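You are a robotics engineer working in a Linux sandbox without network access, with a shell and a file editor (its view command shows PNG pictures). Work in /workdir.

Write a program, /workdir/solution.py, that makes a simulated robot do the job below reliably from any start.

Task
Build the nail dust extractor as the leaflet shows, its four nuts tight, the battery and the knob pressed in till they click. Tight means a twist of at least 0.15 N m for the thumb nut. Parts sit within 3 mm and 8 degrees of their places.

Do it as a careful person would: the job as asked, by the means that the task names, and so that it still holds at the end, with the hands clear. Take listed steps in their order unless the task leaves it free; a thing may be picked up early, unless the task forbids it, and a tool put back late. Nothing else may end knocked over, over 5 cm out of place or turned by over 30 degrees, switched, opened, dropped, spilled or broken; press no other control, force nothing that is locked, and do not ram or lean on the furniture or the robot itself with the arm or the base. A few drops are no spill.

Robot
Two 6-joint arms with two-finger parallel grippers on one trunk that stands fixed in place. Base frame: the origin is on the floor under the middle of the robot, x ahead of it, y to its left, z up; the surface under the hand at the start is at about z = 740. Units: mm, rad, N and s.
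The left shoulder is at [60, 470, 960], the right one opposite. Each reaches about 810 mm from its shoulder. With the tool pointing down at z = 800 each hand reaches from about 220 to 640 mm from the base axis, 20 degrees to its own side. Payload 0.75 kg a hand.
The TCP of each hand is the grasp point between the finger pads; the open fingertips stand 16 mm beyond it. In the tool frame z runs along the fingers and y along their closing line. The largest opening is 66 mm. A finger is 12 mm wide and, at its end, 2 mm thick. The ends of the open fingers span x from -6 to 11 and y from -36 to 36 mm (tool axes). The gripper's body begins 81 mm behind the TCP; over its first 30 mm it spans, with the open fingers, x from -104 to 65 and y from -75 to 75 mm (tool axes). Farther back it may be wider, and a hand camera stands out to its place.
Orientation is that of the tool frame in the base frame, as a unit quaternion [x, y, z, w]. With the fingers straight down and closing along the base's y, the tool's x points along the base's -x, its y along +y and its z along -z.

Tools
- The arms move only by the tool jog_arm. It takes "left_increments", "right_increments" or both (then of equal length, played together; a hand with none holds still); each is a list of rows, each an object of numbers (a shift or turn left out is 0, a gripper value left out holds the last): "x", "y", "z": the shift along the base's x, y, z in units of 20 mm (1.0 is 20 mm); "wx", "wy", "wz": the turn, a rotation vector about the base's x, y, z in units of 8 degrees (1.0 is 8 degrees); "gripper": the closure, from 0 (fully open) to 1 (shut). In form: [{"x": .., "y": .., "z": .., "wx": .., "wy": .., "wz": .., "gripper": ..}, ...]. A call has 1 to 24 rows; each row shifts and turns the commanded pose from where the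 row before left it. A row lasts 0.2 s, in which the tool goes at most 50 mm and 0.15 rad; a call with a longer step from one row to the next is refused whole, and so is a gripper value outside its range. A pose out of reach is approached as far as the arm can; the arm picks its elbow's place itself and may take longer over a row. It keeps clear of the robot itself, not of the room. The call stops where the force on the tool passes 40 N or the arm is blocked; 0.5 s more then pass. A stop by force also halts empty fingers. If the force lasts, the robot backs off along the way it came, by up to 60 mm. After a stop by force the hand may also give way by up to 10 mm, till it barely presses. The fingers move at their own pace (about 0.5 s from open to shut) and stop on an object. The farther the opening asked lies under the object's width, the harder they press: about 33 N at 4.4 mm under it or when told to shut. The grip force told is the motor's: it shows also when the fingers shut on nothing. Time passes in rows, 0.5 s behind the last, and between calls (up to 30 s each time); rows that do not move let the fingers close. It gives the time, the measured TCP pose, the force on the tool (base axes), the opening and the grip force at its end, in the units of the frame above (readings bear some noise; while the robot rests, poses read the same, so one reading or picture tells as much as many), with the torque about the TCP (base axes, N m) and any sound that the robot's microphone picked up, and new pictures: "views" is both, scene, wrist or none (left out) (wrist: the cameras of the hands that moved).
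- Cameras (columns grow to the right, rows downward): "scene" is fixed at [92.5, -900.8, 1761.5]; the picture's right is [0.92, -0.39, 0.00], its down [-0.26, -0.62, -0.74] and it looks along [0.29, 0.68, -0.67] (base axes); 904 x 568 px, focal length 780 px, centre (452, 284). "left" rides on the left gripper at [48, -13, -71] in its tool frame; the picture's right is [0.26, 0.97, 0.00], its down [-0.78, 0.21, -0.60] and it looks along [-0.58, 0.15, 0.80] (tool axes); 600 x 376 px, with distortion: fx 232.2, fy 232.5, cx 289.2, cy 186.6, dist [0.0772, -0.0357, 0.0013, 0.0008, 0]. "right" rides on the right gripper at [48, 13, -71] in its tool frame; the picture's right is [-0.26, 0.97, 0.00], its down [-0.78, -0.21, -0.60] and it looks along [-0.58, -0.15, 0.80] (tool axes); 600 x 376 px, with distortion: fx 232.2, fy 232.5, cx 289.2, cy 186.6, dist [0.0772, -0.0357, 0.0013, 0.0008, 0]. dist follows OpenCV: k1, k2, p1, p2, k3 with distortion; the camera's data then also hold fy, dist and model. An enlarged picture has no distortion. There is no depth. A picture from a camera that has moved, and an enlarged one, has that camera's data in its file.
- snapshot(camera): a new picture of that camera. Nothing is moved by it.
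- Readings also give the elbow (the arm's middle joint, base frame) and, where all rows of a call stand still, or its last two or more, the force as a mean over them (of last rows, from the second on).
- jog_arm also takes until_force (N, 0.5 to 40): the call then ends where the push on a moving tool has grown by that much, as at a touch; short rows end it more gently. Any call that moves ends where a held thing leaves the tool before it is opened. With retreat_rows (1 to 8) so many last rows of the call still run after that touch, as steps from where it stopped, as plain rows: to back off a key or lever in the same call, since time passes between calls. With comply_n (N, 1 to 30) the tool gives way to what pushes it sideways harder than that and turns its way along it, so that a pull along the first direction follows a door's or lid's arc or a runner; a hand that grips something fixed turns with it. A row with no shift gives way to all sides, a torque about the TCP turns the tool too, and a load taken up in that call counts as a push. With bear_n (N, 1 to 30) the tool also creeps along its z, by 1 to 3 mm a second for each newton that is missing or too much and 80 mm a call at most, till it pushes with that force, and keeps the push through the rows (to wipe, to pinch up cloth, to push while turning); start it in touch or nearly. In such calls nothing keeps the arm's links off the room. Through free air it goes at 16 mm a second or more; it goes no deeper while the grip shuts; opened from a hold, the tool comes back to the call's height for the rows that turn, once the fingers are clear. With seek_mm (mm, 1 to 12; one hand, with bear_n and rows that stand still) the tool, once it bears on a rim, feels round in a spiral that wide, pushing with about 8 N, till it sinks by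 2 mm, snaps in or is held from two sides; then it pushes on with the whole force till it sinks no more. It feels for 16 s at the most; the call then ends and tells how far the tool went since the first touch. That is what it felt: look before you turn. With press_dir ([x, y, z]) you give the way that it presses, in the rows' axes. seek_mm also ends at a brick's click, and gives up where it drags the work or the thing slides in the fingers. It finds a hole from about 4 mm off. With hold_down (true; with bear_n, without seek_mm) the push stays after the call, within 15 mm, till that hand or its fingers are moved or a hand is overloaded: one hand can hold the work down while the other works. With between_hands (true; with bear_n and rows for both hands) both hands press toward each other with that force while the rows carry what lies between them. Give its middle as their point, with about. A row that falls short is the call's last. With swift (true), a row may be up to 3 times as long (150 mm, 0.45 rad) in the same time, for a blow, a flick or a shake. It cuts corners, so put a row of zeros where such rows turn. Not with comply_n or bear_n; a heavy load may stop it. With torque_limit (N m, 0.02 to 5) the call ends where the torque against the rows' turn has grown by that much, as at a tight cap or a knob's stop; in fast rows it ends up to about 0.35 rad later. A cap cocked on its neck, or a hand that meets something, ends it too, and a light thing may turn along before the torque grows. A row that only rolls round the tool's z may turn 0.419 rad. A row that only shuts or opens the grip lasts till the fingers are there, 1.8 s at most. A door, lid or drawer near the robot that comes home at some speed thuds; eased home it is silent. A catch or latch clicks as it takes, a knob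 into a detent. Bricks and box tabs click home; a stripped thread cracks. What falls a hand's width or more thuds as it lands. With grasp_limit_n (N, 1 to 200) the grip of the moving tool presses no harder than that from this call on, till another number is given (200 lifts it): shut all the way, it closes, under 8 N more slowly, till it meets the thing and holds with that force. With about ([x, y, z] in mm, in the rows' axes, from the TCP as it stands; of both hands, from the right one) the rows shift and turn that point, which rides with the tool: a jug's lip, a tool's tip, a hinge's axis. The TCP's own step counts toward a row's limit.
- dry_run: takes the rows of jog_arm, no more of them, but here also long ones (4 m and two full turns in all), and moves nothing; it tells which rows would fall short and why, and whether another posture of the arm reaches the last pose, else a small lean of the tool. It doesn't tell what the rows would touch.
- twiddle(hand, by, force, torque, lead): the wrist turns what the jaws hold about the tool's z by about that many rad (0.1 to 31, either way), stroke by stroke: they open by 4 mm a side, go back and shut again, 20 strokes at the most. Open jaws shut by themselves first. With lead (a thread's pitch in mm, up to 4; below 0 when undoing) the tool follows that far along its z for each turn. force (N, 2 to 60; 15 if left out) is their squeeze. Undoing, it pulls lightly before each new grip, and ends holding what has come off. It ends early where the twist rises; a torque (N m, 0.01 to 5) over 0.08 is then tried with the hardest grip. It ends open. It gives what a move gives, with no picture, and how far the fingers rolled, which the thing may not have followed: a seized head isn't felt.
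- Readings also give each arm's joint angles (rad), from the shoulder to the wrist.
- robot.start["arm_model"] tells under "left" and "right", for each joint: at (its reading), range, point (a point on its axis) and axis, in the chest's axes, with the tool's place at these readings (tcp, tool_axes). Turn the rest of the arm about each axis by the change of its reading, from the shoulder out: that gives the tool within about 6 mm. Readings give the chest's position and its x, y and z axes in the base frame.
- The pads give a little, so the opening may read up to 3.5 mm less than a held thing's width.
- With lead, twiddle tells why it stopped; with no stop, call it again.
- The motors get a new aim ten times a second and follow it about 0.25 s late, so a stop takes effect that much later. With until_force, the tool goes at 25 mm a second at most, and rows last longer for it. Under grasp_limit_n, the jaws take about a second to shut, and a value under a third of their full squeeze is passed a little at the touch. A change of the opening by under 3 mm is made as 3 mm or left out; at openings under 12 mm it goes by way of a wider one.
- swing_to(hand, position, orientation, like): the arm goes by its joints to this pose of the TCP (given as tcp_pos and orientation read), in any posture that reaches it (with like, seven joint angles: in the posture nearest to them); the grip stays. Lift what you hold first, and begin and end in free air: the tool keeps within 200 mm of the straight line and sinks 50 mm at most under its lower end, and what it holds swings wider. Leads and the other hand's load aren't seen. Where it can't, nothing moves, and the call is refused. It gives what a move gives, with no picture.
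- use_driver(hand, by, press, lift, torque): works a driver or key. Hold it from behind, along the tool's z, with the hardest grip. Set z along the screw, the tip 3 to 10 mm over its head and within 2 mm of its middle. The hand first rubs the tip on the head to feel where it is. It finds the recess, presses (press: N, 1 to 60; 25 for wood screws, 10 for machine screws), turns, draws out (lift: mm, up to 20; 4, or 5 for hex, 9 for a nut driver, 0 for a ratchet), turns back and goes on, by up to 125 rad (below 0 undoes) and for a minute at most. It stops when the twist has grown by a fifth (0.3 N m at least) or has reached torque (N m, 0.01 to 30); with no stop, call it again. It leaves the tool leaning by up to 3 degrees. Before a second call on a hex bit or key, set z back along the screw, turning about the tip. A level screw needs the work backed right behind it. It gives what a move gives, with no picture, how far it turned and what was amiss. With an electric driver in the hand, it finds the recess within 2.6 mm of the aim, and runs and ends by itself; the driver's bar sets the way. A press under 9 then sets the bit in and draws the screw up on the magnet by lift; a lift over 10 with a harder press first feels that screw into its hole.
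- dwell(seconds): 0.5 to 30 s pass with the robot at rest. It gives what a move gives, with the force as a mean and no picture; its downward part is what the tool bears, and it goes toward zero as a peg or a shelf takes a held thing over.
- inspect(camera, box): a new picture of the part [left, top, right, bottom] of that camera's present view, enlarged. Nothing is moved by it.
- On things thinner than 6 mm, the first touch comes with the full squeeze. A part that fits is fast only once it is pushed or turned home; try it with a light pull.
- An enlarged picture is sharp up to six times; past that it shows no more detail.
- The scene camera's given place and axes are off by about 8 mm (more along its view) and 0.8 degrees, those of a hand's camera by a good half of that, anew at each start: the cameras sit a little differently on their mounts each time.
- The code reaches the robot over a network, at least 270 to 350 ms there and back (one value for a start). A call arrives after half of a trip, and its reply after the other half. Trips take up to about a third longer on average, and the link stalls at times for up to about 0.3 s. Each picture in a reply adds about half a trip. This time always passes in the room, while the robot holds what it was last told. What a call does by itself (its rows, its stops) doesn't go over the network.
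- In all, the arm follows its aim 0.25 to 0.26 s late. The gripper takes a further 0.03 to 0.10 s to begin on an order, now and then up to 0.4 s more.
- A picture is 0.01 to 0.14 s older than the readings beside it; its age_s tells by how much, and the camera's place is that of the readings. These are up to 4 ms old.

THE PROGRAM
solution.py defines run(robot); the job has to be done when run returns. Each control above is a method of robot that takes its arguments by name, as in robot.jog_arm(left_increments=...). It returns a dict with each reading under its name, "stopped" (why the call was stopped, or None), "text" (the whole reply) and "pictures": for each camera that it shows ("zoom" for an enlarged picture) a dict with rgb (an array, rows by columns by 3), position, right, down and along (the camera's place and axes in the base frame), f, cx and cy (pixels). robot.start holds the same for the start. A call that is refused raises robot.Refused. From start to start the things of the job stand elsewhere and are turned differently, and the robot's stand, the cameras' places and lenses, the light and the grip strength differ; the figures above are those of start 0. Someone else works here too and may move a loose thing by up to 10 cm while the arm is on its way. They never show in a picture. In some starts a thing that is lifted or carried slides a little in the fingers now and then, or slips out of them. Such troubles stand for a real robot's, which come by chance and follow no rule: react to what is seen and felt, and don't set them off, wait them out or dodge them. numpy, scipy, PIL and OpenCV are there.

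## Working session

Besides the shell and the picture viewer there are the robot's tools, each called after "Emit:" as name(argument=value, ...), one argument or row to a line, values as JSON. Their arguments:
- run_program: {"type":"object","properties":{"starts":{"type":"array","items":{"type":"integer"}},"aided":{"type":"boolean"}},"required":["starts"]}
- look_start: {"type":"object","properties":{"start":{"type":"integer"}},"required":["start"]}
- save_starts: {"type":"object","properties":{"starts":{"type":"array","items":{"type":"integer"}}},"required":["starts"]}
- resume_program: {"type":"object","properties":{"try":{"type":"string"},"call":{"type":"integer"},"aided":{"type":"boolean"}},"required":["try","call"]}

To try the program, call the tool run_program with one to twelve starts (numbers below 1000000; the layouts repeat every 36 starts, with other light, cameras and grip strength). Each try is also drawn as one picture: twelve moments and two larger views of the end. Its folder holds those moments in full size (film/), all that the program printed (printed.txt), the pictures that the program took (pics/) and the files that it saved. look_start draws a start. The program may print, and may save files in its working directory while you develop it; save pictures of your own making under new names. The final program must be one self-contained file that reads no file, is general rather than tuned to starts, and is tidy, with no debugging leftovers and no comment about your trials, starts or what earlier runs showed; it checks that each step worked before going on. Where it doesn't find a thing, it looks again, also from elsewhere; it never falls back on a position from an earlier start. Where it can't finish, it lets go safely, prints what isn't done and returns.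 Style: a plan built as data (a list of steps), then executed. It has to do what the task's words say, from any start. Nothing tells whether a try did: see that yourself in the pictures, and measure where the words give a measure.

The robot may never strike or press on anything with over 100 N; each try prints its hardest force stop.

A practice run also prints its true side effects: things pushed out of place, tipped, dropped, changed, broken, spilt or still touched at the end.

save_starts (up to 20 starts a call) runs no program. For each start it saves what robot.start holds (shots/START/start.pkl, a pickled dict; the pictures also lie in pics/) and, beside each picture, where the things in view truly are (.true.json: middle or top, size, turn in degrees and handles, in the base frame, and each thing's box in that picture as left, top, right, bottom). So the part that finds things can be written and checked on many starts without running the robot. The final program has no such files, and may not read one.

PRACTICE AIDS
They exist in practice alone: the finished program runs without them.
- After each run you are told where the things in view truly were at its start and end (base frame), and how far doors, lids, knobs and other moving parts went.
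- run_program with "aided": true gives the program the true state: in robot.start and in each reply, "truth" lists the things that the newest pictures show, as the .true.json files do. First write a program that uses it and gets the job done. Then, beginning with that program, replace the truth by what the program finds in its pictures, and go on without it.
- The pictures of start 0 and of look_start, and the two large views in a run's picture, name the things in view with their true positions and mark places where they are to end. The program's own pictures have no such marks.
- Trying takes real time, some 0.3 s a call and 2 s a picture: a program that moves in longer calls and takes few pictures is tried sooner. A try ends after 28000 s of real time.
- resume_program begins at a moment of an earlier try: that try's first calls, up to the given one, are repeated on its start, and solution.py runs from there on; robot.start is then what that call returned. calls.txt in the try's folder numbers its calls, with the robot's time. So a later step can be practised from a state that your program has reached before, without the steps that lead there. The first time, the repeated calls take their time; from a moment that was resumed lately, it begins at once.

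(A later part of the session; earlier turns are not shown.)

```bash
cd /workdir && ls && wc -l src/*.py dev/*.py
```

```text
dev
old
out
pics
runs
shots
solution.py
src
src_027
src_028
start0
   171 src/a_geometry.py
   275 src/b_arm.py
   297 src/c_vision.py
   223 src/d_parts.py
    70 src/e_calibration.py
   143 src/f_bench.py
   136 src/g_survey.py
   163 src/h_finder.py
   296 src/i_planner.py
   179 src/j_worker.py
   258 src/k_builder.py
     6 dev/a1.py
    19 dev/a2.py
     3 dev/a3.py
    10 dev/a4.py
     5 dev/a5.py
    17 dev/a6.py
    22 dev/a7.py
    11 dev/a8.py
    23 dev/a9.py
    26 dev/b1.py
    49 dev/base0.py
     4 dev/build.py
    20 dev/c1.py
    26 dev/c2.py
    38 dev/c3.py
    15 dev/c4.py
     6 dev/cl.py
    12 dev/col.py
    23 dev/e1.py
     9 dev/e2.py
    11 dev/f3.py
    15 dev/fr.py
     9 dev/fr2.py
    13 dev/g1.py
    10 dev/g2.py
    71 dev/harness.py
    12 dev/i1.py
    20 dev/i2.py
    13 dev/k1.py
    10 dev/k2.py
    20 dev/k3.py
    10 dev/l2.py
    25 dev/lay.py
    31 dev/ld.py
     9 dev/m1.py
    38 dev/m2.py
    20 dev/m3.py
    42 dev/m4.py
    17 dev/m5.py
    57 dev/m6.py
    59 dev/m7.py
    10 dev/map.py
    12 dev/mont.py
    11 dev/n1.py
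    12 dev/n2.py
    18 dev/off.py
    36 dev/p1.py
    38 dev/p2.py
    12 dev/p3.py
    10 dev/p4.py
    32 dev/p5.py
    12 dev/p6.py
     6 dev/p7.py
    36 dev/pf.py
    22 dev/plot.py
    18 dev/rect.py
    10 dev/s1.py
    23 dev/s2.py
    10 dev/s3.py
    15 dev/s4.py
    13 dev/s5.py
    26 dev/tri.py
     8 dev/v1.py
   105 dev/vis0.py
    15 dev/w1.py
     9 dev/w2.py
     6 dev/w3.py
    94 dev/x_close.py
     4 dev/x_full.py
    46 dev/x_id.py
    32 dev/x_log.py
    18 dev/x_put.py
    25 dev/x_survey.py
    17 dev/x_sv.py
    26 dev/x_t1.py
    26 dev/x_t2.py
    18 dev/x_t3.py
    24 dev/x_t4.py
    36 dev/x_t5.py
    26 dev/x_t6.py
    26 dev/x_t7.py
    18 dev/x_t8.py
    11 dev/x_t9.py
  4039 total
```

```bash
cd /workdir && cat src/a_geometry.py src/b_arm.py
```

```text
import contextlib
import copy
import functools
import itertools

import cv2
import numpy as np
from scipy.spatial import ConvexHull
from scipy.spatial.transform import Rotation

TABLE = 740.0
UP = np.array([0.0, 0.0, 1.0])


# ---------------------------------------------------------------- geometry

def spin(vector):
    """Rotation matrix of a rotation vector."""
    return cv2.Rodrigues(np.array(vector, float))[0]


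def unspin(matrix):
    """Rotation vector of a rotation matrix."""
    axis = np.array([matrix[2, 1] - matrix[1, 2], matrix[0, 2] - matrix[2, 0], matrix[1, 0] - matrix[0, 1]]) / 2
    sine, cosine = np.linalg.norm(axis), (np.trace(matrix) - 1) / 2
    if cosine < -0.99:
        return Rotation.from_matrix(matrix).as_rotvec()
    return axis * (np.arctan2(sine, cosine) / sine if sine > 1e-9 else 1.0)


def pose(place=(0, 0, 0), axes=None):
    result = np.eye(4)
    result[:3, 3] = place
    if axes is not None:
        result[:3, :3] = axes
    return result


def flat(place, yaw=0.0):
    return pose(place, spin([0, 0, yaw]))


def inverse(a):
    return pose(-a[:3, :3].T @ a[:3, 3], a[:3, :3].T)


def carry(a, points):
    return np.asarray(points) @ a[:3, :3].T + a[:3, 3]


def shifted(a, shift):
    return pose(shift) @ a


def raised(a, height):
    return shifted(a, height * UP)


def nudged(a, twist, pivot):
    """The pose a, turned by twist[3:] about the pivot and shifted by twist[:3]."""
    turn = spin(twist[3:])
    return pose(pivot - turn @ pivot + twist[:3], turn) @ a


def twist_between(a, b, pivot):
    """The twist about the pivot that takes pose a to pose b."""
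    change = b @ inverse(a)
    return np.r_[carry(change, pivot) - pivot, unspin(change[:3, :3])]


def blend(a, b, t):
    turn = unspin(b[:3, :3] @ a[:3, :3].T)
    return pose(a[:3, 3] + t * (b[:3, 3] - a[:3, 3]), spin(t * turn) @ a[:3, :3])


def line_of(a, b, step, turn_step=0.1):
    """Poses along the straight way from a to b, without a."""
    twist = twist_between(a, b, a[:3, 3])
    count = int(max(np.linalg.norm(twist[:3]) / step, np.linalg.norm(twist[3:]) / turn_step)) + 1
    return [blend(a, b, (i + 1) / count) for i in range(count)]


def hand_pose(place, yaw=0.0, lean=0.0):
    """Fingers down, closing across the heading yaw, their tips swung towards that heading by lean."""
    return pose(place, spin([0, 0, yaw]) @ spin([0, -lean, 0]) @ np.diag([-1.0, 1.0, -1.0]))


def yaw_of(a):
    return np.arctan2(a[1, 0], a[0, 0])


def tilt_of(a):
    return np.arccos(np.clip(a[2, 2], -1, 1))


def is_upright(a):
    return tilt_of(a) < 0.38


def is_level(a):
    return abs(a[2, 2]) > 0.93


def wrapped(angle):
    return (angle + np.pi) % (2 * np.pi) - np.pi


def unit(vector):
    return np.asarray(vector, float) / (np.linalg.norm(vector) + 1e-12)


def heading(vector):
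    return np.arctan2(vector[1], vector[0])


def spread(shift, turn):
    """Covariance of a twist with these deviations (mm, degrees), one for all axes or one for each."""
    return np.diag(np.r_[np.broadcast_to(shift, 3), np.radians(np.broadcast_to(turn, 3))] ** 2)


def moved_spread(covariance, offset):
    """A twist's covariance, told about a pivot that lies at this offset from its own."""
    lever = np.eye(6)
    lever[:3, 3:] = np.cross(np.eye(3), offset).T
    return lever @ covariance @ lever.T


def grid(middle, half_x, half_y, step):
    x, y = np.meshgrid(np.arange(-half_x, half_x + 0.1, step), np.arange(-half_y, half_y + 0.1, step))
    return np.c_[x.ravel(), y.ravel(), 0 * x.ravel()] + middle


def compass(count):
    """So many level unit vectors, evenly spread."""
    angles = np.arange(count) * 2 * np.pi / count
    return np.c_[np.cos(angles), np.sin(angles), 0 * angles]


class Solid:
    """A convex body."""

    def __init__(self, corners):
        self.corners = np.array(corners, float)
        planes = np.unique(ConvexHull(self.corners).equations.round(5), axis=0)
        self.normals, self.levels = planes[:, :3].T, planes[:, 3]

    def distance(self, points):
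        return (points @ self.normals + self.levels).max(-1)

    def hides(self, points, eye, grown):
        here, there = points @ self.normals + self.levels - grown, eye @ self.normals + self.levels - grown
        crossing = here / np.where(here == there, 1e-9, here - there)
        enter, leave = np.where(here > 0, crossing, 0).max(-1), np.where(there > 0, crossing, 1).min(-1)
        return (enter < leave) & ~((here > 0) & (there > 0)).any(-1)

    def skin(self, step):
        """Points on its surface, about a step apart."""
        points = []
        for a, b, c in self.corners[ConvexHull(self.corners).simplices]:
            count = int(max(np.linalg.norm([b - a, c - a, c - b], axis=1)) / step * 2) + 1
            points += [a + (i * (b - a) + j * (c - a)) / count for i in range(count + 1) for j in range(count + 1 - i)]
        points = np.array(points)
        return np.vstack([self.corners, points[np.unique(np.floor(points / step), axis=0, return_index=True)[1]]])


def box(xs, ys, zs):
    return Solid(list(itertools.product(xs, ys, zs)))


class Trouble(Exception):
    """Something that didn't work."""


# ---------------------------------------------------------------- arms

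class Chain:
    """Kinematics of one arm: waist, shoulder, elbow, forearm roll, wrist pitch and wrist roll."""
    AXES = np.eye(3)[[2, 1, 1, 2, 1, 2]]
    LINKS = np.array([[0, 0, 0], [59.55, 0, 300], [0, 0, 300], [0, 0, 0], [0, 0, 0], [0, 0, 199.7]])

    def __init__(self, model, chest):
        self.shoulder = carry(chest, model["point"][1])
        self.base = chest[:3, :3]

    def forward(self, q, jacobian=False):
        turn, place = self.base, self.shoulder
        axes, points = np.empty((6, 3)), np.empty((6, 3))
        for j in range(6):
            axes[j], points[j] = turn @ self.AXES[j], place
            turn = turn @ spin(self.AXES[j] * q[j])
            place = place + turn @ self.LINKS[j]
        if jacobian:
            return pose(place, turn), np.vstack([np.cross(axes, place - points).T, axes.T])
        return pose(place, turn)

    def wrist(self, tool):
        """The wrist's place, from the shoulder."""
        return (carry(tool, -self.LINKS[5]) - self.shoulder) @ self.base

    def solve(self, tool):
        """The elbow-up joint angles for a pose; None where there are none."""
        wrist = self.wrist(tool)
        upper, fore, stretch = np.linalg.norm([self.LINKS[1], self.LINKS[2], wrist], axis=1)
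        cosine = (stretch ** 2 - upper ** 2 - fore ** 2) / (2 * upper * fore)
        if abs(cosine) > 1:
            return None
        bend, crank = np.arccos(cosine), np.arctan2(*self.LINKS[1, [0, 2]])
        pitch = np.arctan2(np.hypot(*wrist[:2]), wrist[2]) - np.arctan2(fore * np.sin(bend), upper + fore * cosine)
        rest = (self.base @ spin([0, 0, heading(wrist)]) @ spin([0, pitch + bend, 0])).T @ tool[:3, :3]
        return np.array([heading(wrist), pitch - crank, bend + crank,
                         heading(rest[:, 2]), tilt_of(rest), np.arctan2(rest[2, 1], -rest[2, 0])])


def finger_corners(side):
    """Cuts through a shut finger from its tip to its root, in the tool frame."""
    cuts = [(16, (-1, 9), (0, 1.5)), (-34, (-20, 19), (4.3, 23)), (-50, (-26, 28), (5.8, 26.3)), (-81, (-20, 20), (7, 26.5))]
    return [(x, side * y, z) for z, xs, ys in cuts for x in xs for y in ys]


FINGERS = {side: [Solid(finger_corners(side)[:8]), Solid(finger_corners(side)[4:])] for side in (1, -1)}
FINGER_SKIN = Solid(finger_corners(1)).skin(5)
BODY_SKIN = np.vstack([solid.skin(14) for solid in (
    box((-30, 30), (-76, 76), (-110, -81)),
    Solid([(x, y, z) for x, z in ((55, -59), (67, -72), (57, -86), (42, -72)) for y in (-24, 24)]),
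    Solid([(x, y, z) for x, z in ((-104, -81), (-118, -112), (-75, -146), (-66, -100)) for y in (-24, 24)]))]
    + [box((-32, 32), (-35, 35), (-225, -130)).corners])
FINGERTIP = np.array([4.0, 0, 16])


def hand_skin(gap):
    finger = FINGER_SKIN + [0, gap / 2, 0]
    return np.vstack([finger, finger * [1, -1, 1], BODY_SKIN])


class Arm:
    """One arm with its hand. All poses that it takes and gives are true ones, as far as it is calibrated."""
    LOWEST, HIGHEST = np.array([-1.5, -1.0, 0.4, -1.5, 0.3, -2.95]), np.array([1.5, 1.2, 2.8, 1.5, 2.12, 2.95])
    STIFFNESS = np.array([200, 270, 230, 60, 90, 20])  # N m per rad

    def __init__(self, robot, side):
        start = robot.start
        self.robot, self.side, self.reply = robot, side, start
        self.chain = Chain(start["arm_model"][side], pose(start["chest position"], np.transpose(start["chest axes"])))
        self.lens = start["pictures"][side]
        self.nominal_mount = inverse(self.read_pose()) @ camera_pose(self.lens)
        self.offsets, self.mount, self.slack = np.zeros(6), np.eye(4), 7.0
        self.command, self.aim = self.read_pose(), self.angles
        self.way, self.trim = np.zeros(6), np.zeros(6)
        self.load, self.grip, self.width = None, None, 0.0
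        self.adrift, self.clicked = True, False

    def reading(self, name):
        return self.reply[self.side + "_" + name]

    def read_pose(self):
        return pose(self.reading("tcp_pos"), Rotation.from_quat(self.reading("orientation")).as_matrix())

    @property
    def angles(self):
        return self.chain.solve(self.read_pose())

    @property
    def tool(self):
        return self.chain.forward(self.angles + self.offsets)

    @property
    def target(self):
        """The pose that the tool was last sent to."""
        return self.chain.forward(self.aim + self.offsets)

    @property
    def error(self):
        """The twist from where the tool is to where it was sent."""
        tool = self.tool
        return twist_between(tool, self.target, tool[:3, 3])

    @property
    def gap(self):
        return self.reading("finger_gap")

    @property
    def push(self):
        """The downward force, less the joints' friction on the way down."""
        return self.reading("ft_force")[2] - 3.5

    @property
    def twist(self):
        """The torque against a clockwise turn about the upright, as the wrist's roll tells it."""
        axis = self.read_pose()[:3, 2]
        return np.dot(self.reading("ft_torque"), axis) / axis[2]

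    def posture(self, tool):
        """Motor angles that bring the tool to a pose; None if it is out of reach."""
        q = self.chain.solve(tool)
        if q is None:
            return None
        q = q - self.offsets
        return q if (q > self.LOWEST).all() and (q < self.HIGHEST).all() else None

    def reachable(self, tool):
        q = self.posture(tool)
        if q is None:
            raise Trouble("the way is out of the %s arm's reach" % self.side)
        return q

    def lifted(self, tool, level, reach):
        """The pose raised to a level, and drawn in till the wrist is within this reach."""
        tool = raised(tool, max(0, level - tool[2, 3]))
        wrist = self.chain.wrist(tool)
        excess = np.hypot(*wrist[:2]) - np.sqrt(reach ** 2 - wrist[2] ** 2)
        return shifted(tool, -max(0, excess) * self.chain.base @ unit(wrist * [1, 1, 0]))

    def skin(self):
        """Points on the hand and on what it holds, in the tool frame."""
        points = hand_skin(self.gap)
        return points if self.load is None else np.vstack([points, carry(self.grip, self.load.kind.skin)])

    def send(self, commands, **options):
        """Plays these commanded poses as rows."""
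        rows = []
        for goal in commands:
            for target in line_of(self.command, goal, 48, 0.14):
                twist = twist_between(self.command, target, self.command[:3, 3])
                values = np.r_[twist[:3] / 20, twist[3:] / np.radians(8)]
                rows.append(dict(zip(("x", "y", "z", "wx", "wy", "wz"), values.tolist())))
                self.command = target
        for first in range(0, len(rows), 24):
            self.jog(rows[first:first + 24], **options)

    def jog(self, rows, **options):
        self.reply = self.robot.jog_arm(**{self.side + "_increments": rows}, **options)
        self.clicked |= any(sound in str(self.reply.get("heard")) for sound in ("snap", "click"))
        if self.reply["stopped"]:
            self.command, self.aim, self.adrift = self.read_pose(), self.angles, True
            raise Stopped(self.reply["stopped"])

    def lead(self, q):
        """By how much each joint has to be led for its sag and for its friction, the way it last went."""
        out = np.hypot(*self.chain.wrist(self.chain.forward(q))[:2])
        sag, friction = np.array([[0, 2.5 - 0.061 * out, -6, 0, 0, 0], [2, 9.7 + 0.0234 * out, 8, 2, 1, 3]])
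        return (sag + self.way * friction) / 1000

    def command_for(self, q):
        self.way = np.clip(self.way + (q - self.aim) / 0.0015, -1, 1)
        self.aim = q
        return self.chain.forward(q + self.lead(q) + self.trim)

    def play(self, postures, hold=1):
        commands = [self.command_for(q) for q in postures]
        self.send(commands + commands[-1:] * hold)

    def follow(self, poses, hold=1):
        self.play([self.reachable(tool) for tool in poses], hold)

    def slide(self, goal, step=20.0):
        """A straight move."""
        self.follow(line_of(self.target, goal, step))

    def correct(self, gain, height=True):
        """Trims the next moves by the present error. The wrist takes up the level part, as it has the least friction."""
        joints, axes = ([1, 3, 4, 5], [0, 1, 2, 5]) if height else ([3, 4, 5], [0, 1, 5])
        jacobian = self.chain.forward(self.angles + self.offsets, True)[1]
        self.trim[joints] += gain * np.linalg.solve(jacobian[np.ix_(axes, joints)], self.error[axes])
        self.trim = np.clip(self.trim, -0.04, 0.04)

    def descend(self, goal, tolerance=0.7):
        """Comes down to a pose through what should be free air, more exactly with each stage."""
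        height = self.target[2, 3] - goal[2, 3]
        stages = [stage for stage in (14, 9, 5, 2) if stage < height - 3]
        for stage in stages + [0]:
            self.slide(raised(goal, stage), 6)
            if self.push > 10:
                raise Trouble("something is in the way of the %s hand" % self.side)
            if stage:
                self.correct(0.85 if stage == stages[0] else 0.5, stage > 3)
        for _ in range(3):
            error = self.error
            if np.hypot(*error[:2]) > tolerance or abs(error[5]) > tolerance / 75:
                self.correct(0.6, False)
                self.play([self.aim], 0)

    def sink(self, height, step, force):
        """Goes straight down step by step; tells whether it got to the height before it pushed with the force."""
        while self.tool[2, 3] > height:
            if self.push > force or self.error[2] < -8 - 2 * force:
                return False
            self.follow([raised(self.target, -min(step, max(1, self.tool[2, 3] - height + 0.5)))])
        return True

    def bear(self, force):
        """Pushes straight down with the fingertips, from the height that they have got to."""
        self.aim = self.reachable(raised(self.target, -max(0, self.error[2])))
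        tool, jacobian = self.chain.forward(self.aim + self.offsets, True)
        torques = -force * np.r_[UP, np.cross(tool[:3, :3] @ FINGERTIP, UP)] @ jacobian / 1000
        self.send([self.chain.forward(self.aim + self.lead(self.aim) + self.trim + torques / self.STIFFNESS)] * 2)

    def rise(self, height):
        """Goes straight up, by as much of this height as the reach allows."""
        start = raised(self.target, max(0, -self.error[2]))
        poses = itertools.takewhile(lambda tool: self.posture(tool) is not None, line_of(start, raised(start, height), 7))
        self.play([self.posture(tool) for tool in poses] or [self.aim])

    def relieve(self):
        """Ends the push without lifting."""
        q = self.posture(raised(self.target, max(0, -self.error[2])))
        self.aim = self.aim if q is None else q
        self.play([self.aim], 0)

    def anchor(self):
        """Makes the commanded pose known exactly. Free air only."""
        goal = self.chain.forward(self.aim + self.lead(self.aim))
        self.reply = self.robot.swing_to(hand=self.side, position=goal[:3, 3].tolist(),
                                         orientation=Rotation.from_matrix(goal[:3, :3]).as_quat().tolist(),
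                                         like=list(self.reading("joint angles")))
        self.command, self.adrift = goal, False

    def open_to(self, gap, **options):
        self.jog([{"gripper": float(np.clip(1 - gap / 66, 0, 1))}], **options)

    def camera(self, tool):
        return tool @ self.nominal_mount @ self.mount

    def view_of(self, picture):
        q = self.chain.solve(camera_pose(picture) @ inverse(self.nominal_mount))
        tool = self.chain.forward(q + self.offsets)
        view = View(picture, self.camera(tool))
        view.tool, view.angles = tool, q
        view.covers = [(solid, tool @ pose([0, side * self.gap / 2, 0]), self.slack)
                       for side in (1, -1) for solid in FINGERS[side]]
        view.load = [(solid, tool @ self.grip, 1.0) for solid in self.load.kind.shape.solids] if self.load else []
        return view

    def look(self):
        return self.view_of(self.robot.snapshot(camera=self.side)["pictures"][self.side])

    def zoom(self, points, margin=6):
        """An enlarged picture of the place that these points span."""
        pixels = View(self.lens, self.camera(self.tool)).project(np.asarray(points, float))
        size = np.array(self.lens["rgb"].shape[1::-1])
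        low, high = np.clip(pixels.min(0) - margin, 0, size - 30), np.clip(pixels.max(0) + margin, 30, size)
        box_ = [int(value) for value in (*low, *np.maximum(high, low + 30))]
        return self.view_of(self.robot.inspect(camera=self.side, box=box_)["pictures"]["zoom"])


class Stopped(Trouble):
    """A move that the robot cut short."""
```

```bash
cd /workdir && cat src/c_vision.py
```

```text
# ---------------------------------------------------------------- pictures

LIGHT = np.array([1, 1, 1]) / 3
BLUE, TEAL, GREEN = np.array([-0.7, 0, 0.7]), np.array([-0.9, 0.45, 0.45]), np.array([-0.5, 1, -0.5])
RED, YELLOW = np.array([1.6, -0.8, -0.8]), np.array([2.0, 2.0, -4.0])


def camera_pose(picture):
    axes = np.column_stack([picture["right"], picture["down"], picture["along"]])
    return pose(picture["position"], Rotation.from_matrix(axes).as_matrix())


class View:
    """A picture with the place that it was taken from, and the solids that stand in its way."""

    def __init__(self, picture, place):
        self.rgb, self.pose = picture["rgb"], place
        self.height, self.width = self.rgb.shape[:2]
        self.focal = np.array([picture["f"], picture.get("fy", picture["f"])])
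        self.centre = np.array([picture["cx"], picture["cy"]]) - 0.5
        self.lens = np.array(picture["dist"], float) if "dist" in picture else None
        self.tone = np.log(self.rgb.astype(np.float32) + 12)
        self.tool, self.angles, self.covers, self.tinted = None, None, [], True

    @property
    def eye(self):
        return self.pose[:3, 3]

    def depth(self, points):
        return (points - self.eye) @ self.pose[:3, 2]

    def project(self, points):
        local = (points - self.eye) @ self.pose[:3, :3]
        ray = local[..., :2] / np.maximum(local[..., 2:], 1)
        if self.lens is not None:
            k1, k2, p1, p2 = self.lens[:4]
            x, y = ray[..., 0], ray[..., 1]
            r = np.minimum(x * x + y * y, 2.2)
            gain = 1 + k1 * r + k2 * r * r
            ray = np.stack([x * gain + 2 * p1 * x * y + p2 * (r + 2 * x * x),
                            y * gain + p1 * (r + 2 * y * y) + 2 * p2 * x * y], -1)
        return ray * self.focal + self.centre

    def rays(self, pixels):
        ray = (np.reshape(pixels, (-1, 1, 2)) - self.centre) / self.focal
        if self.lens is not None:
            ray = cv2.undistortPoints(ray, np.eye(3), self.lens)
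        return np.c_[ray.reshape(-1, 2), np.ones(len(ray))] @ self.pose[:3, :3].T

    def on_level(self, pixels, z):
        rays = self.rays(pixels)
        return self.eye + rays * ((z - self.eye[2]) / np.minimum(rays[:, 2:], -1e-3))

    def sample(self, image, pixels):
        pixels = pixels.astype(np.float32)
        return cv2.remap(image, pixels[..., 0], pixels[..., 1], cv2.INTER_LINEAR, borderMode=cv2.BORDER_REPLICATE)

    def frames(self, pixels):
        x, y = pixels[..., 0], pixels[..., 1]
        return (x > 2) & (x < self.width - 3) & (y > 2) & (y < self.height - 3)

    def shows(self, points):
        """Which points lie in the picture with nothing in front of them."""
        shown = self.frames(self.project(points)) & (self.depth(points) > 20)
        for solid, place, grown in self.covers:
            back = inverse(place)
            shown &= ~solid.hides(carry(back, points), carry(back, self.eye), grown)
        return shown

    def behind(self, solids):
        """The same view, with these placed solids known to stand in its way."""
        view = copy.copy(self)
        view.covers = self.covers + [(solid, place, 1.0) for solid, place in solids]
        return view

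    def table_mask(self):
        """Which pixels show the table, or what stands on it."""
        pixels = np.stack(np.meshgrid(np.arange(3, self.width, 4), np.arange(3, self.height, 4)), -1)
        shown = self.shows(self.on_level(pixels, TABLE + 20)).reshape(pixels.shape[:2]).astype(np.uint8)
        return cv2.resize(shown, (self.width, self.height), interpolation=cv2.INTER_NEAREST)

    def patches(self):
        """The colour's name, the middle pixel and the area (square mm) of each coloured patch."""
        tone, table = cv2.GaussianBlur(self.tone, (0, 0), 1.0), self.table_mask() > 0
        light, hues = tone.mean(-1), -np.diff(tone, axis=-1)
        bright = table & (light >= np.percentile(light[table], 60)) & (light < 5.55) & (np.abs(hues).max(-1) < 0.12)
        red, yellow = np.moveaxis(hues - (np.median(hues[bright], 0) if bright.any() else 0), -1, 0)
        dark = light < np.percentile(light[table], 80) - 0.95
        yellower = yellow - cv2.morphologyEx(yellow, cv2.MORPH_OPEN, np.ones((21, 21), np.uint8))
        masks = {"blue": (red < -0.2) & (yellow < -0.19), "teal": (red < -0.2) & (np.abs(yellow) < 0.15),
                 "copper": (red > 0.1) & (yellow > 0.025) & ~dark, "pink": (red > 0.18) & (yellow < 0.01) & ~dark,
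                 "cream": (yellower > 0.042) & (yellow > 0.03) & (np.abs(red - 0.02) < 0.05) & ~dark,
                 "black": cv2.morphologyEx(np.uint8(dark), cv2.MORPH_OPEN, np.ones((11, 11), np.uint8)) > 0}
        for colour, mask in masks.items():
            _, _, sizes, middles = cv2.connectedComponentsWithStats(np.uint8(mask & table))
            for count, middle in zip(sizes[1:, 4], middles[1:]):
                a, b, c = self.on_level(middle + np.array([[0, 0], [1, 0], [0, 1]]), TABLE + 12)
                yield colour, middle, count * np.linalg.norm(np.cross(b - a, c - a))

    def edge_maps(self, slack):
        """For each of eight directions, how strong an edge runs within slack pixels."""
        tone = cv2.GaussianBlur(self.tone, (0, 0), 0.9)
        dx, dy = cv2.Sobel(tone, cv2.CV_32F, 1, 0) / 4, cv2.Sobel(tone, cv2.CV_32F, 0, 1) / 4
        steps = np.array([contrast(dx * x + dy * y) for x, y, _ in compass(16)[:8].astype(np.float32)])
        steps *= steps > 0.9 * steps.max(0)
        disc = cv2.getStructuringElement(cv2.MORPH_ELLIPSE, (2 * slack + 1,) * 2)
        return np.array([cv2.GaussianBlur(cv2.dilate(s * s / (s * s + 0.005), disc), (0, 0), slack * 0.7) for s in steps])


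def contrast(step):
    """Size of a step in log colour, with a change of hue counted more than one of brightness."""
    grey = step.mean(-1)
    return np.sqrt(grey ** 2 + 2 * ((step - grey[..., None]) ** 2).sum(-1))


def edge_rows(points, along, towards=(0, 0, 0), tint=(0, 0, 0)):
    """Edge points with their direction, one of their sides, and the tint that this side has more of (if known)."""
    return np.hstack([np.broadcast_to(column, (len(points), 3)) for column in (points, along, towards, tint)])


class Shape:
    """The edges of a part in its own frame, and its solids."""

    def __init__(self, step=None, solids=()):
        self.step = step
        self.edges = self.near_edges = np.zeros((0, 12))
        self.solids, self.drums, self.blocks = list(solids), [], []

    def points_between(self, a, b):
        a, b = np.array(a, float), np.array(b, float)
        count = max(2, int(np.linalg.norm(b - a) / self.step))
        return a + (np.arange(count)[:, None] + 0.5) / count * (b - a), unit(b - a)

    def line(self, a, b, *side):
        self.edges = np.vstack([self.edges, edge_rows(*self.points_between(a, b), *side)])

    def rectangle(self, xs, ys, z, tint=(0, 0, 0), corner=0.0):
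        """The inside has more of the tint."""
        for x, inwards in zip(xs, (1, -1)):
            self.line((x, ys[0] + corner, z), (x, ys[1] - corner, z), (inwards, 0, 0), tint)
        for y, inwards in zip(ys, (1, -1)):
            self.line((xs[0] + corner, y, z), (xs[1] - corner, y, z), (0, inwards, 0), tint)

    def rim(self, x, y, z, radius, tint):
        out = compass(max(12, int(2 * np.pi * radius / self.step)))
        return edge_rows([x, y, z] + radius * out, np.cross(UP, out), -out, tint)

    def circle(self, x, y, z, radius, tint=(0, 0, 0)):
        self.edges = np.vstack([self.edges, self.rim(x, y, z, radius, tint)])

    def lips(self, *rectangle):
        """The inner edges of a rim, which are sharp only where one looks over the rim."""
        count = len(self.edges)
        self.rectangle(*rectangle)
        self.edges, self.near_edges = self.edges[:count], self.edges[count:]

    def drum(self, x, y, radius, heights, tint=None):
        """An upright cylinder; without a tint, only its flanks count as edges."""
        self.drums.append((x, y, radius, heights, tint))
        self.solids.append(Solid([[x, y, z] + radius * out for z in np.subtract(heights, (0, 0.5)) for out in compass(12)]))

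    def block(self, half_x, half_y, heights, rounding, corner, tint, levels=(-1, 1)):
        """A box whose level edges and upright corners are rounded; levels tells if its foot and its top count."""
        half = np.array([half_x, half_y, (heights[1] - heights[0]) / 2])
        self.blocks.append((np.mean(heights) * UP, half, (rounding, rounding, corner), tint, levels))
        self.solids.append(box((-half_x, half_x), (-half_y, half_y), np.subtract(heights, (0, 0.5))))

    def drum_outline(self, eye, x, y, radius, heights, tint):
        away = np.r_[eye[:2] - [x, y], 0]
        ratio = radius / (np.linalg.norm(away) + 1e-9)
        for side in (1, -1) if ratio < 0.7 else ():
            out = unit(away) * ratio + side * np.cross(UP, unit(away)) * np.sqrt(1 - ratio ** 2)
            ends = [[x, y, z] + radius * out for z in heights]
            yield edge_rows(*self.points_between(*ends), -out, (0, 0, 0) if tint is None else tint)
        for z, outwards in zip(heights, (-1, 1)) if tint is not None else ():
            rows = self.rim(x, y, z, radius, tint)
            flank_seen = ((eye - rows[:, :3]) * rows[:, 6:9]).sum(1) < 0
            yield rows[flank_seen != ((eye[2] - z) * outwards > 0)]

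    def block_outline(self, eye, middle, half, roundings, tint, levels):
        for axis, others in enumerate(([1, 2], [0, 2], [0, 1])):
            along, rounding = np.eye(3)[axis], roundings[axis]
            length = half[axis] - roundings[2 if axis < 2 else 0]
            for signs in itertools.product((1, -1), levels if axis < 2 else (1, -1)):
                corner = np.zeros(3)
                corner[others] = (half[others] - rounding) * signs
                sight = (eye - middle - corner) * (1 - along)
                out = unit(np.cross(along, sight))
                out = out * np.sign(out @ corner) + sight * rounding / (sight @ sight)
                if (out[others] * signs > 0).all():
                    ends = [middle + corner + rounding * out + end * length * along for end in (-1, 1)]
                    yield edge_rows(*self.points_between(*ends), -out, tint)

    def visible(self, eye):
        """The edge rows that can be seen from the eye."""
        near = self.near_edges[((eye - self.near_edges[:, :3]) * self.near_edges[:, 6:9]).sum(1) < 0.05 * eye[2]]
        edges = np.vstack([self.edges, near, *(rows for drum in self.drums for rows in self.drum_outline(eye, *drum))])
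        for solid in self.solids:
            edges = edges[~solid.hides(edges[:, :3], eye, -0.3)]
        return np.vstack([edges, *(rows for block in self.blocks for rows in self.block_outline(eye, *block))])


def edge_pixels(view, shape, place):
    """Points, pixels, normals and tint steps of a shape's edges that the view shows."""
    edges = shape.visible(carry(inverse(place), view.eye))
    edges = edges[view.shows(carry(place, edges[:, :3]))]
    points = carry(place, edges[:, :3])
    pixels = view.project(points)
    along = view.project(points + 0.3 * edges[:, 3:6] @ place[:3, :3].T) - pixels
    normals = along[:, ::-1] * [-1, 1] / (np.linalg.norm(along, axis=1)[:, None] + 1e-9)
    towards = view.project(points + 0.3 * edges[:, 6:9] @ place[:3, :3].T) - pixels
    return points, pixels, normals, edges[:, 9:] * np.sign((towards * normals).sum(1))[:, None]


def edge_candidates(view, pixels, normals, tints, reach, stride):
    """Offsets and weights of the picture's edges along each normal."""
    offsets = np.arange(-reach - 2, reach + 3) * stride
    across = pixels[:, None] + normals[:, None] * offsets[None, :, None]
    along = (normals[:, ::-1] * [1, -1])[:, None]
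    profile = sum(view.sample(view.tone, across + k * along) for k in (-3, -1.5, 0, 1.5, 3)) / 5
    step = profile[:, 2:] - profile[:, :-2]
    size = np.where(tints.any(1)[:, None] & view.tinted, (step * tints[:, None]).sum(2), contrast(step))
    before, here, after = size[:, :-2], size[:, 1:-1], size[:, 2:]
    peak = (here > before) & (here >= after) & (here > 0) & view.frames(across[:, 2:-2])
    fraction = 0.5 * (before - after) / np.minimum(before - 2 * here + after, -1e-9)
    return offsets[2:-2] + peak * fraction * stride, peak * (here ** 2 / (here ** 2 + 0.06 ** 2)) ** 1.5


class Fit:
    """A shape's pose as its edges in some views tell it, given a guess and that guess's covariance."""
    WIDE, NEAR, FINE = (9, 7, 5, 3.5, 2.5, 1.7, 1.2, 1), (4, 3, 2, 1.4, 1), (2, 1.4, 1)

    def __init__(self, views, shape, guess, covariance, blurs=NEAR, start=None, stride=1.0):
        self.pose = guess if start is None else start
        pivot = guess[:3, 3]
        self.support, self.count, self.information = 0.0, 0, np.zeros((6, 6))
        prior = np.linalg.inv(covariance)
        for blur in np.multiply(blurs, stride):
            slopes, offsets, weights = [], [], []
            for view in views:
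                points, pixels, normals, tints = edge_pixels(view, shape, self.pose)
                if len(points):
                    push = np.stack([((view.project(points + 0.05 * axis) - pixels) * normals).sum(1) / 0.05
                                     for axis in np.eye(3)], 1)
                    slopes.append(np.c_[push, np.cross(points - pivot, push)])
                    found = edge_candidates(view, pixels, normals, tints, int(2.5 * blur / stride) + 2, stride)
                    offsets.append(found[0])
                    weights.append(found[1])
            if not slopes:
                self.support, self.count = 0.0, 0
                break
            slopes, offsets, weights = np.vstack(slopes), np.vstack(offsets), np.vstack(weights)
            so_far, twist = twist_between(guess, self.pose, pivot), np.zeros(6)
            for _ in range(4):
                likely = weights * np.exp(-0.5 * ((offsets - (slopes @ twist)[:, None]) / blur) ** 2)
                total = likely.sum(1)
                trust = 0.3 * total / (total + 0.15) / blur ** 2
                aim = (likely * offsets).sum(1) / (total + 1e-9)
                self.information = slopes.T @ (slopes * trust[:, None])
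                twist = np.linalg.solve(self.information + prior, slopes.T @ (trust * aim) - prior @ so_far)
            self.pose = nudged(self.pose, twist, pivot)
            self.support, self.count = likely.max(1).sum(), len(likely)

    @property
    def quality(self):
        return self.support / (self.count + 5)


def search(views, shape, places, yaws, keep=5, slack=2, stance=np.eye(4)):
    """The poses among these places and yaws at which the shape's edges best meet the pictures' edges, with scores."""
    scores, counts = np.zeros((2, len(yaws), len(places)))
    middle = places.mean(0)
    for view in views:
        maps, mask = view.edge_maps(slack), view.table_mask()
        for i, yaw in enumerate(yaws):
            turned = flat((0, 0, 0), yaw) @ stance
            edges = shape.visible(carry(inverse(turned), view.eye - middle))
            edges = edges[::len(edges) // 120 + 1]
            points = places[:, None] + carry(turned, edges[:, :3])
            pixels = view.project(points)
            along = view.project(points + edges[:, 3:6] @ turned[:3, :3].T) - pixels
            bins = np.rint(np.arctan2(along[..., 0], -along[..., 1]) * 8 / np.pi).astype(int) % 8
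            framed = view.frames(pixels)
            x, y = (np.rint(pixels) * framed[..., None]).astype(int).transpose(2, 0, 1)
            shown = framed * mask[y, x]
            scores[i] += (maps[bins, y, x] * shown).mean(1)
            counts[i] += shown.mean(1)
    scores /= counts + 0.3
    best = []
    for _ in range(keep):
        i, j = np.unravel_index(scores.argmax(), scores.shape)
        best.append((scores[i, j], flat(places[j], yaws[i]) @ stance))
        near = np.linalg.norm(places - places[j], axis=1) < 3 * shape.step
        scores[np.ix_(np.abs(wrapped(yaws - yaws[i])) < 0.2, near)] = -1
    return best
```

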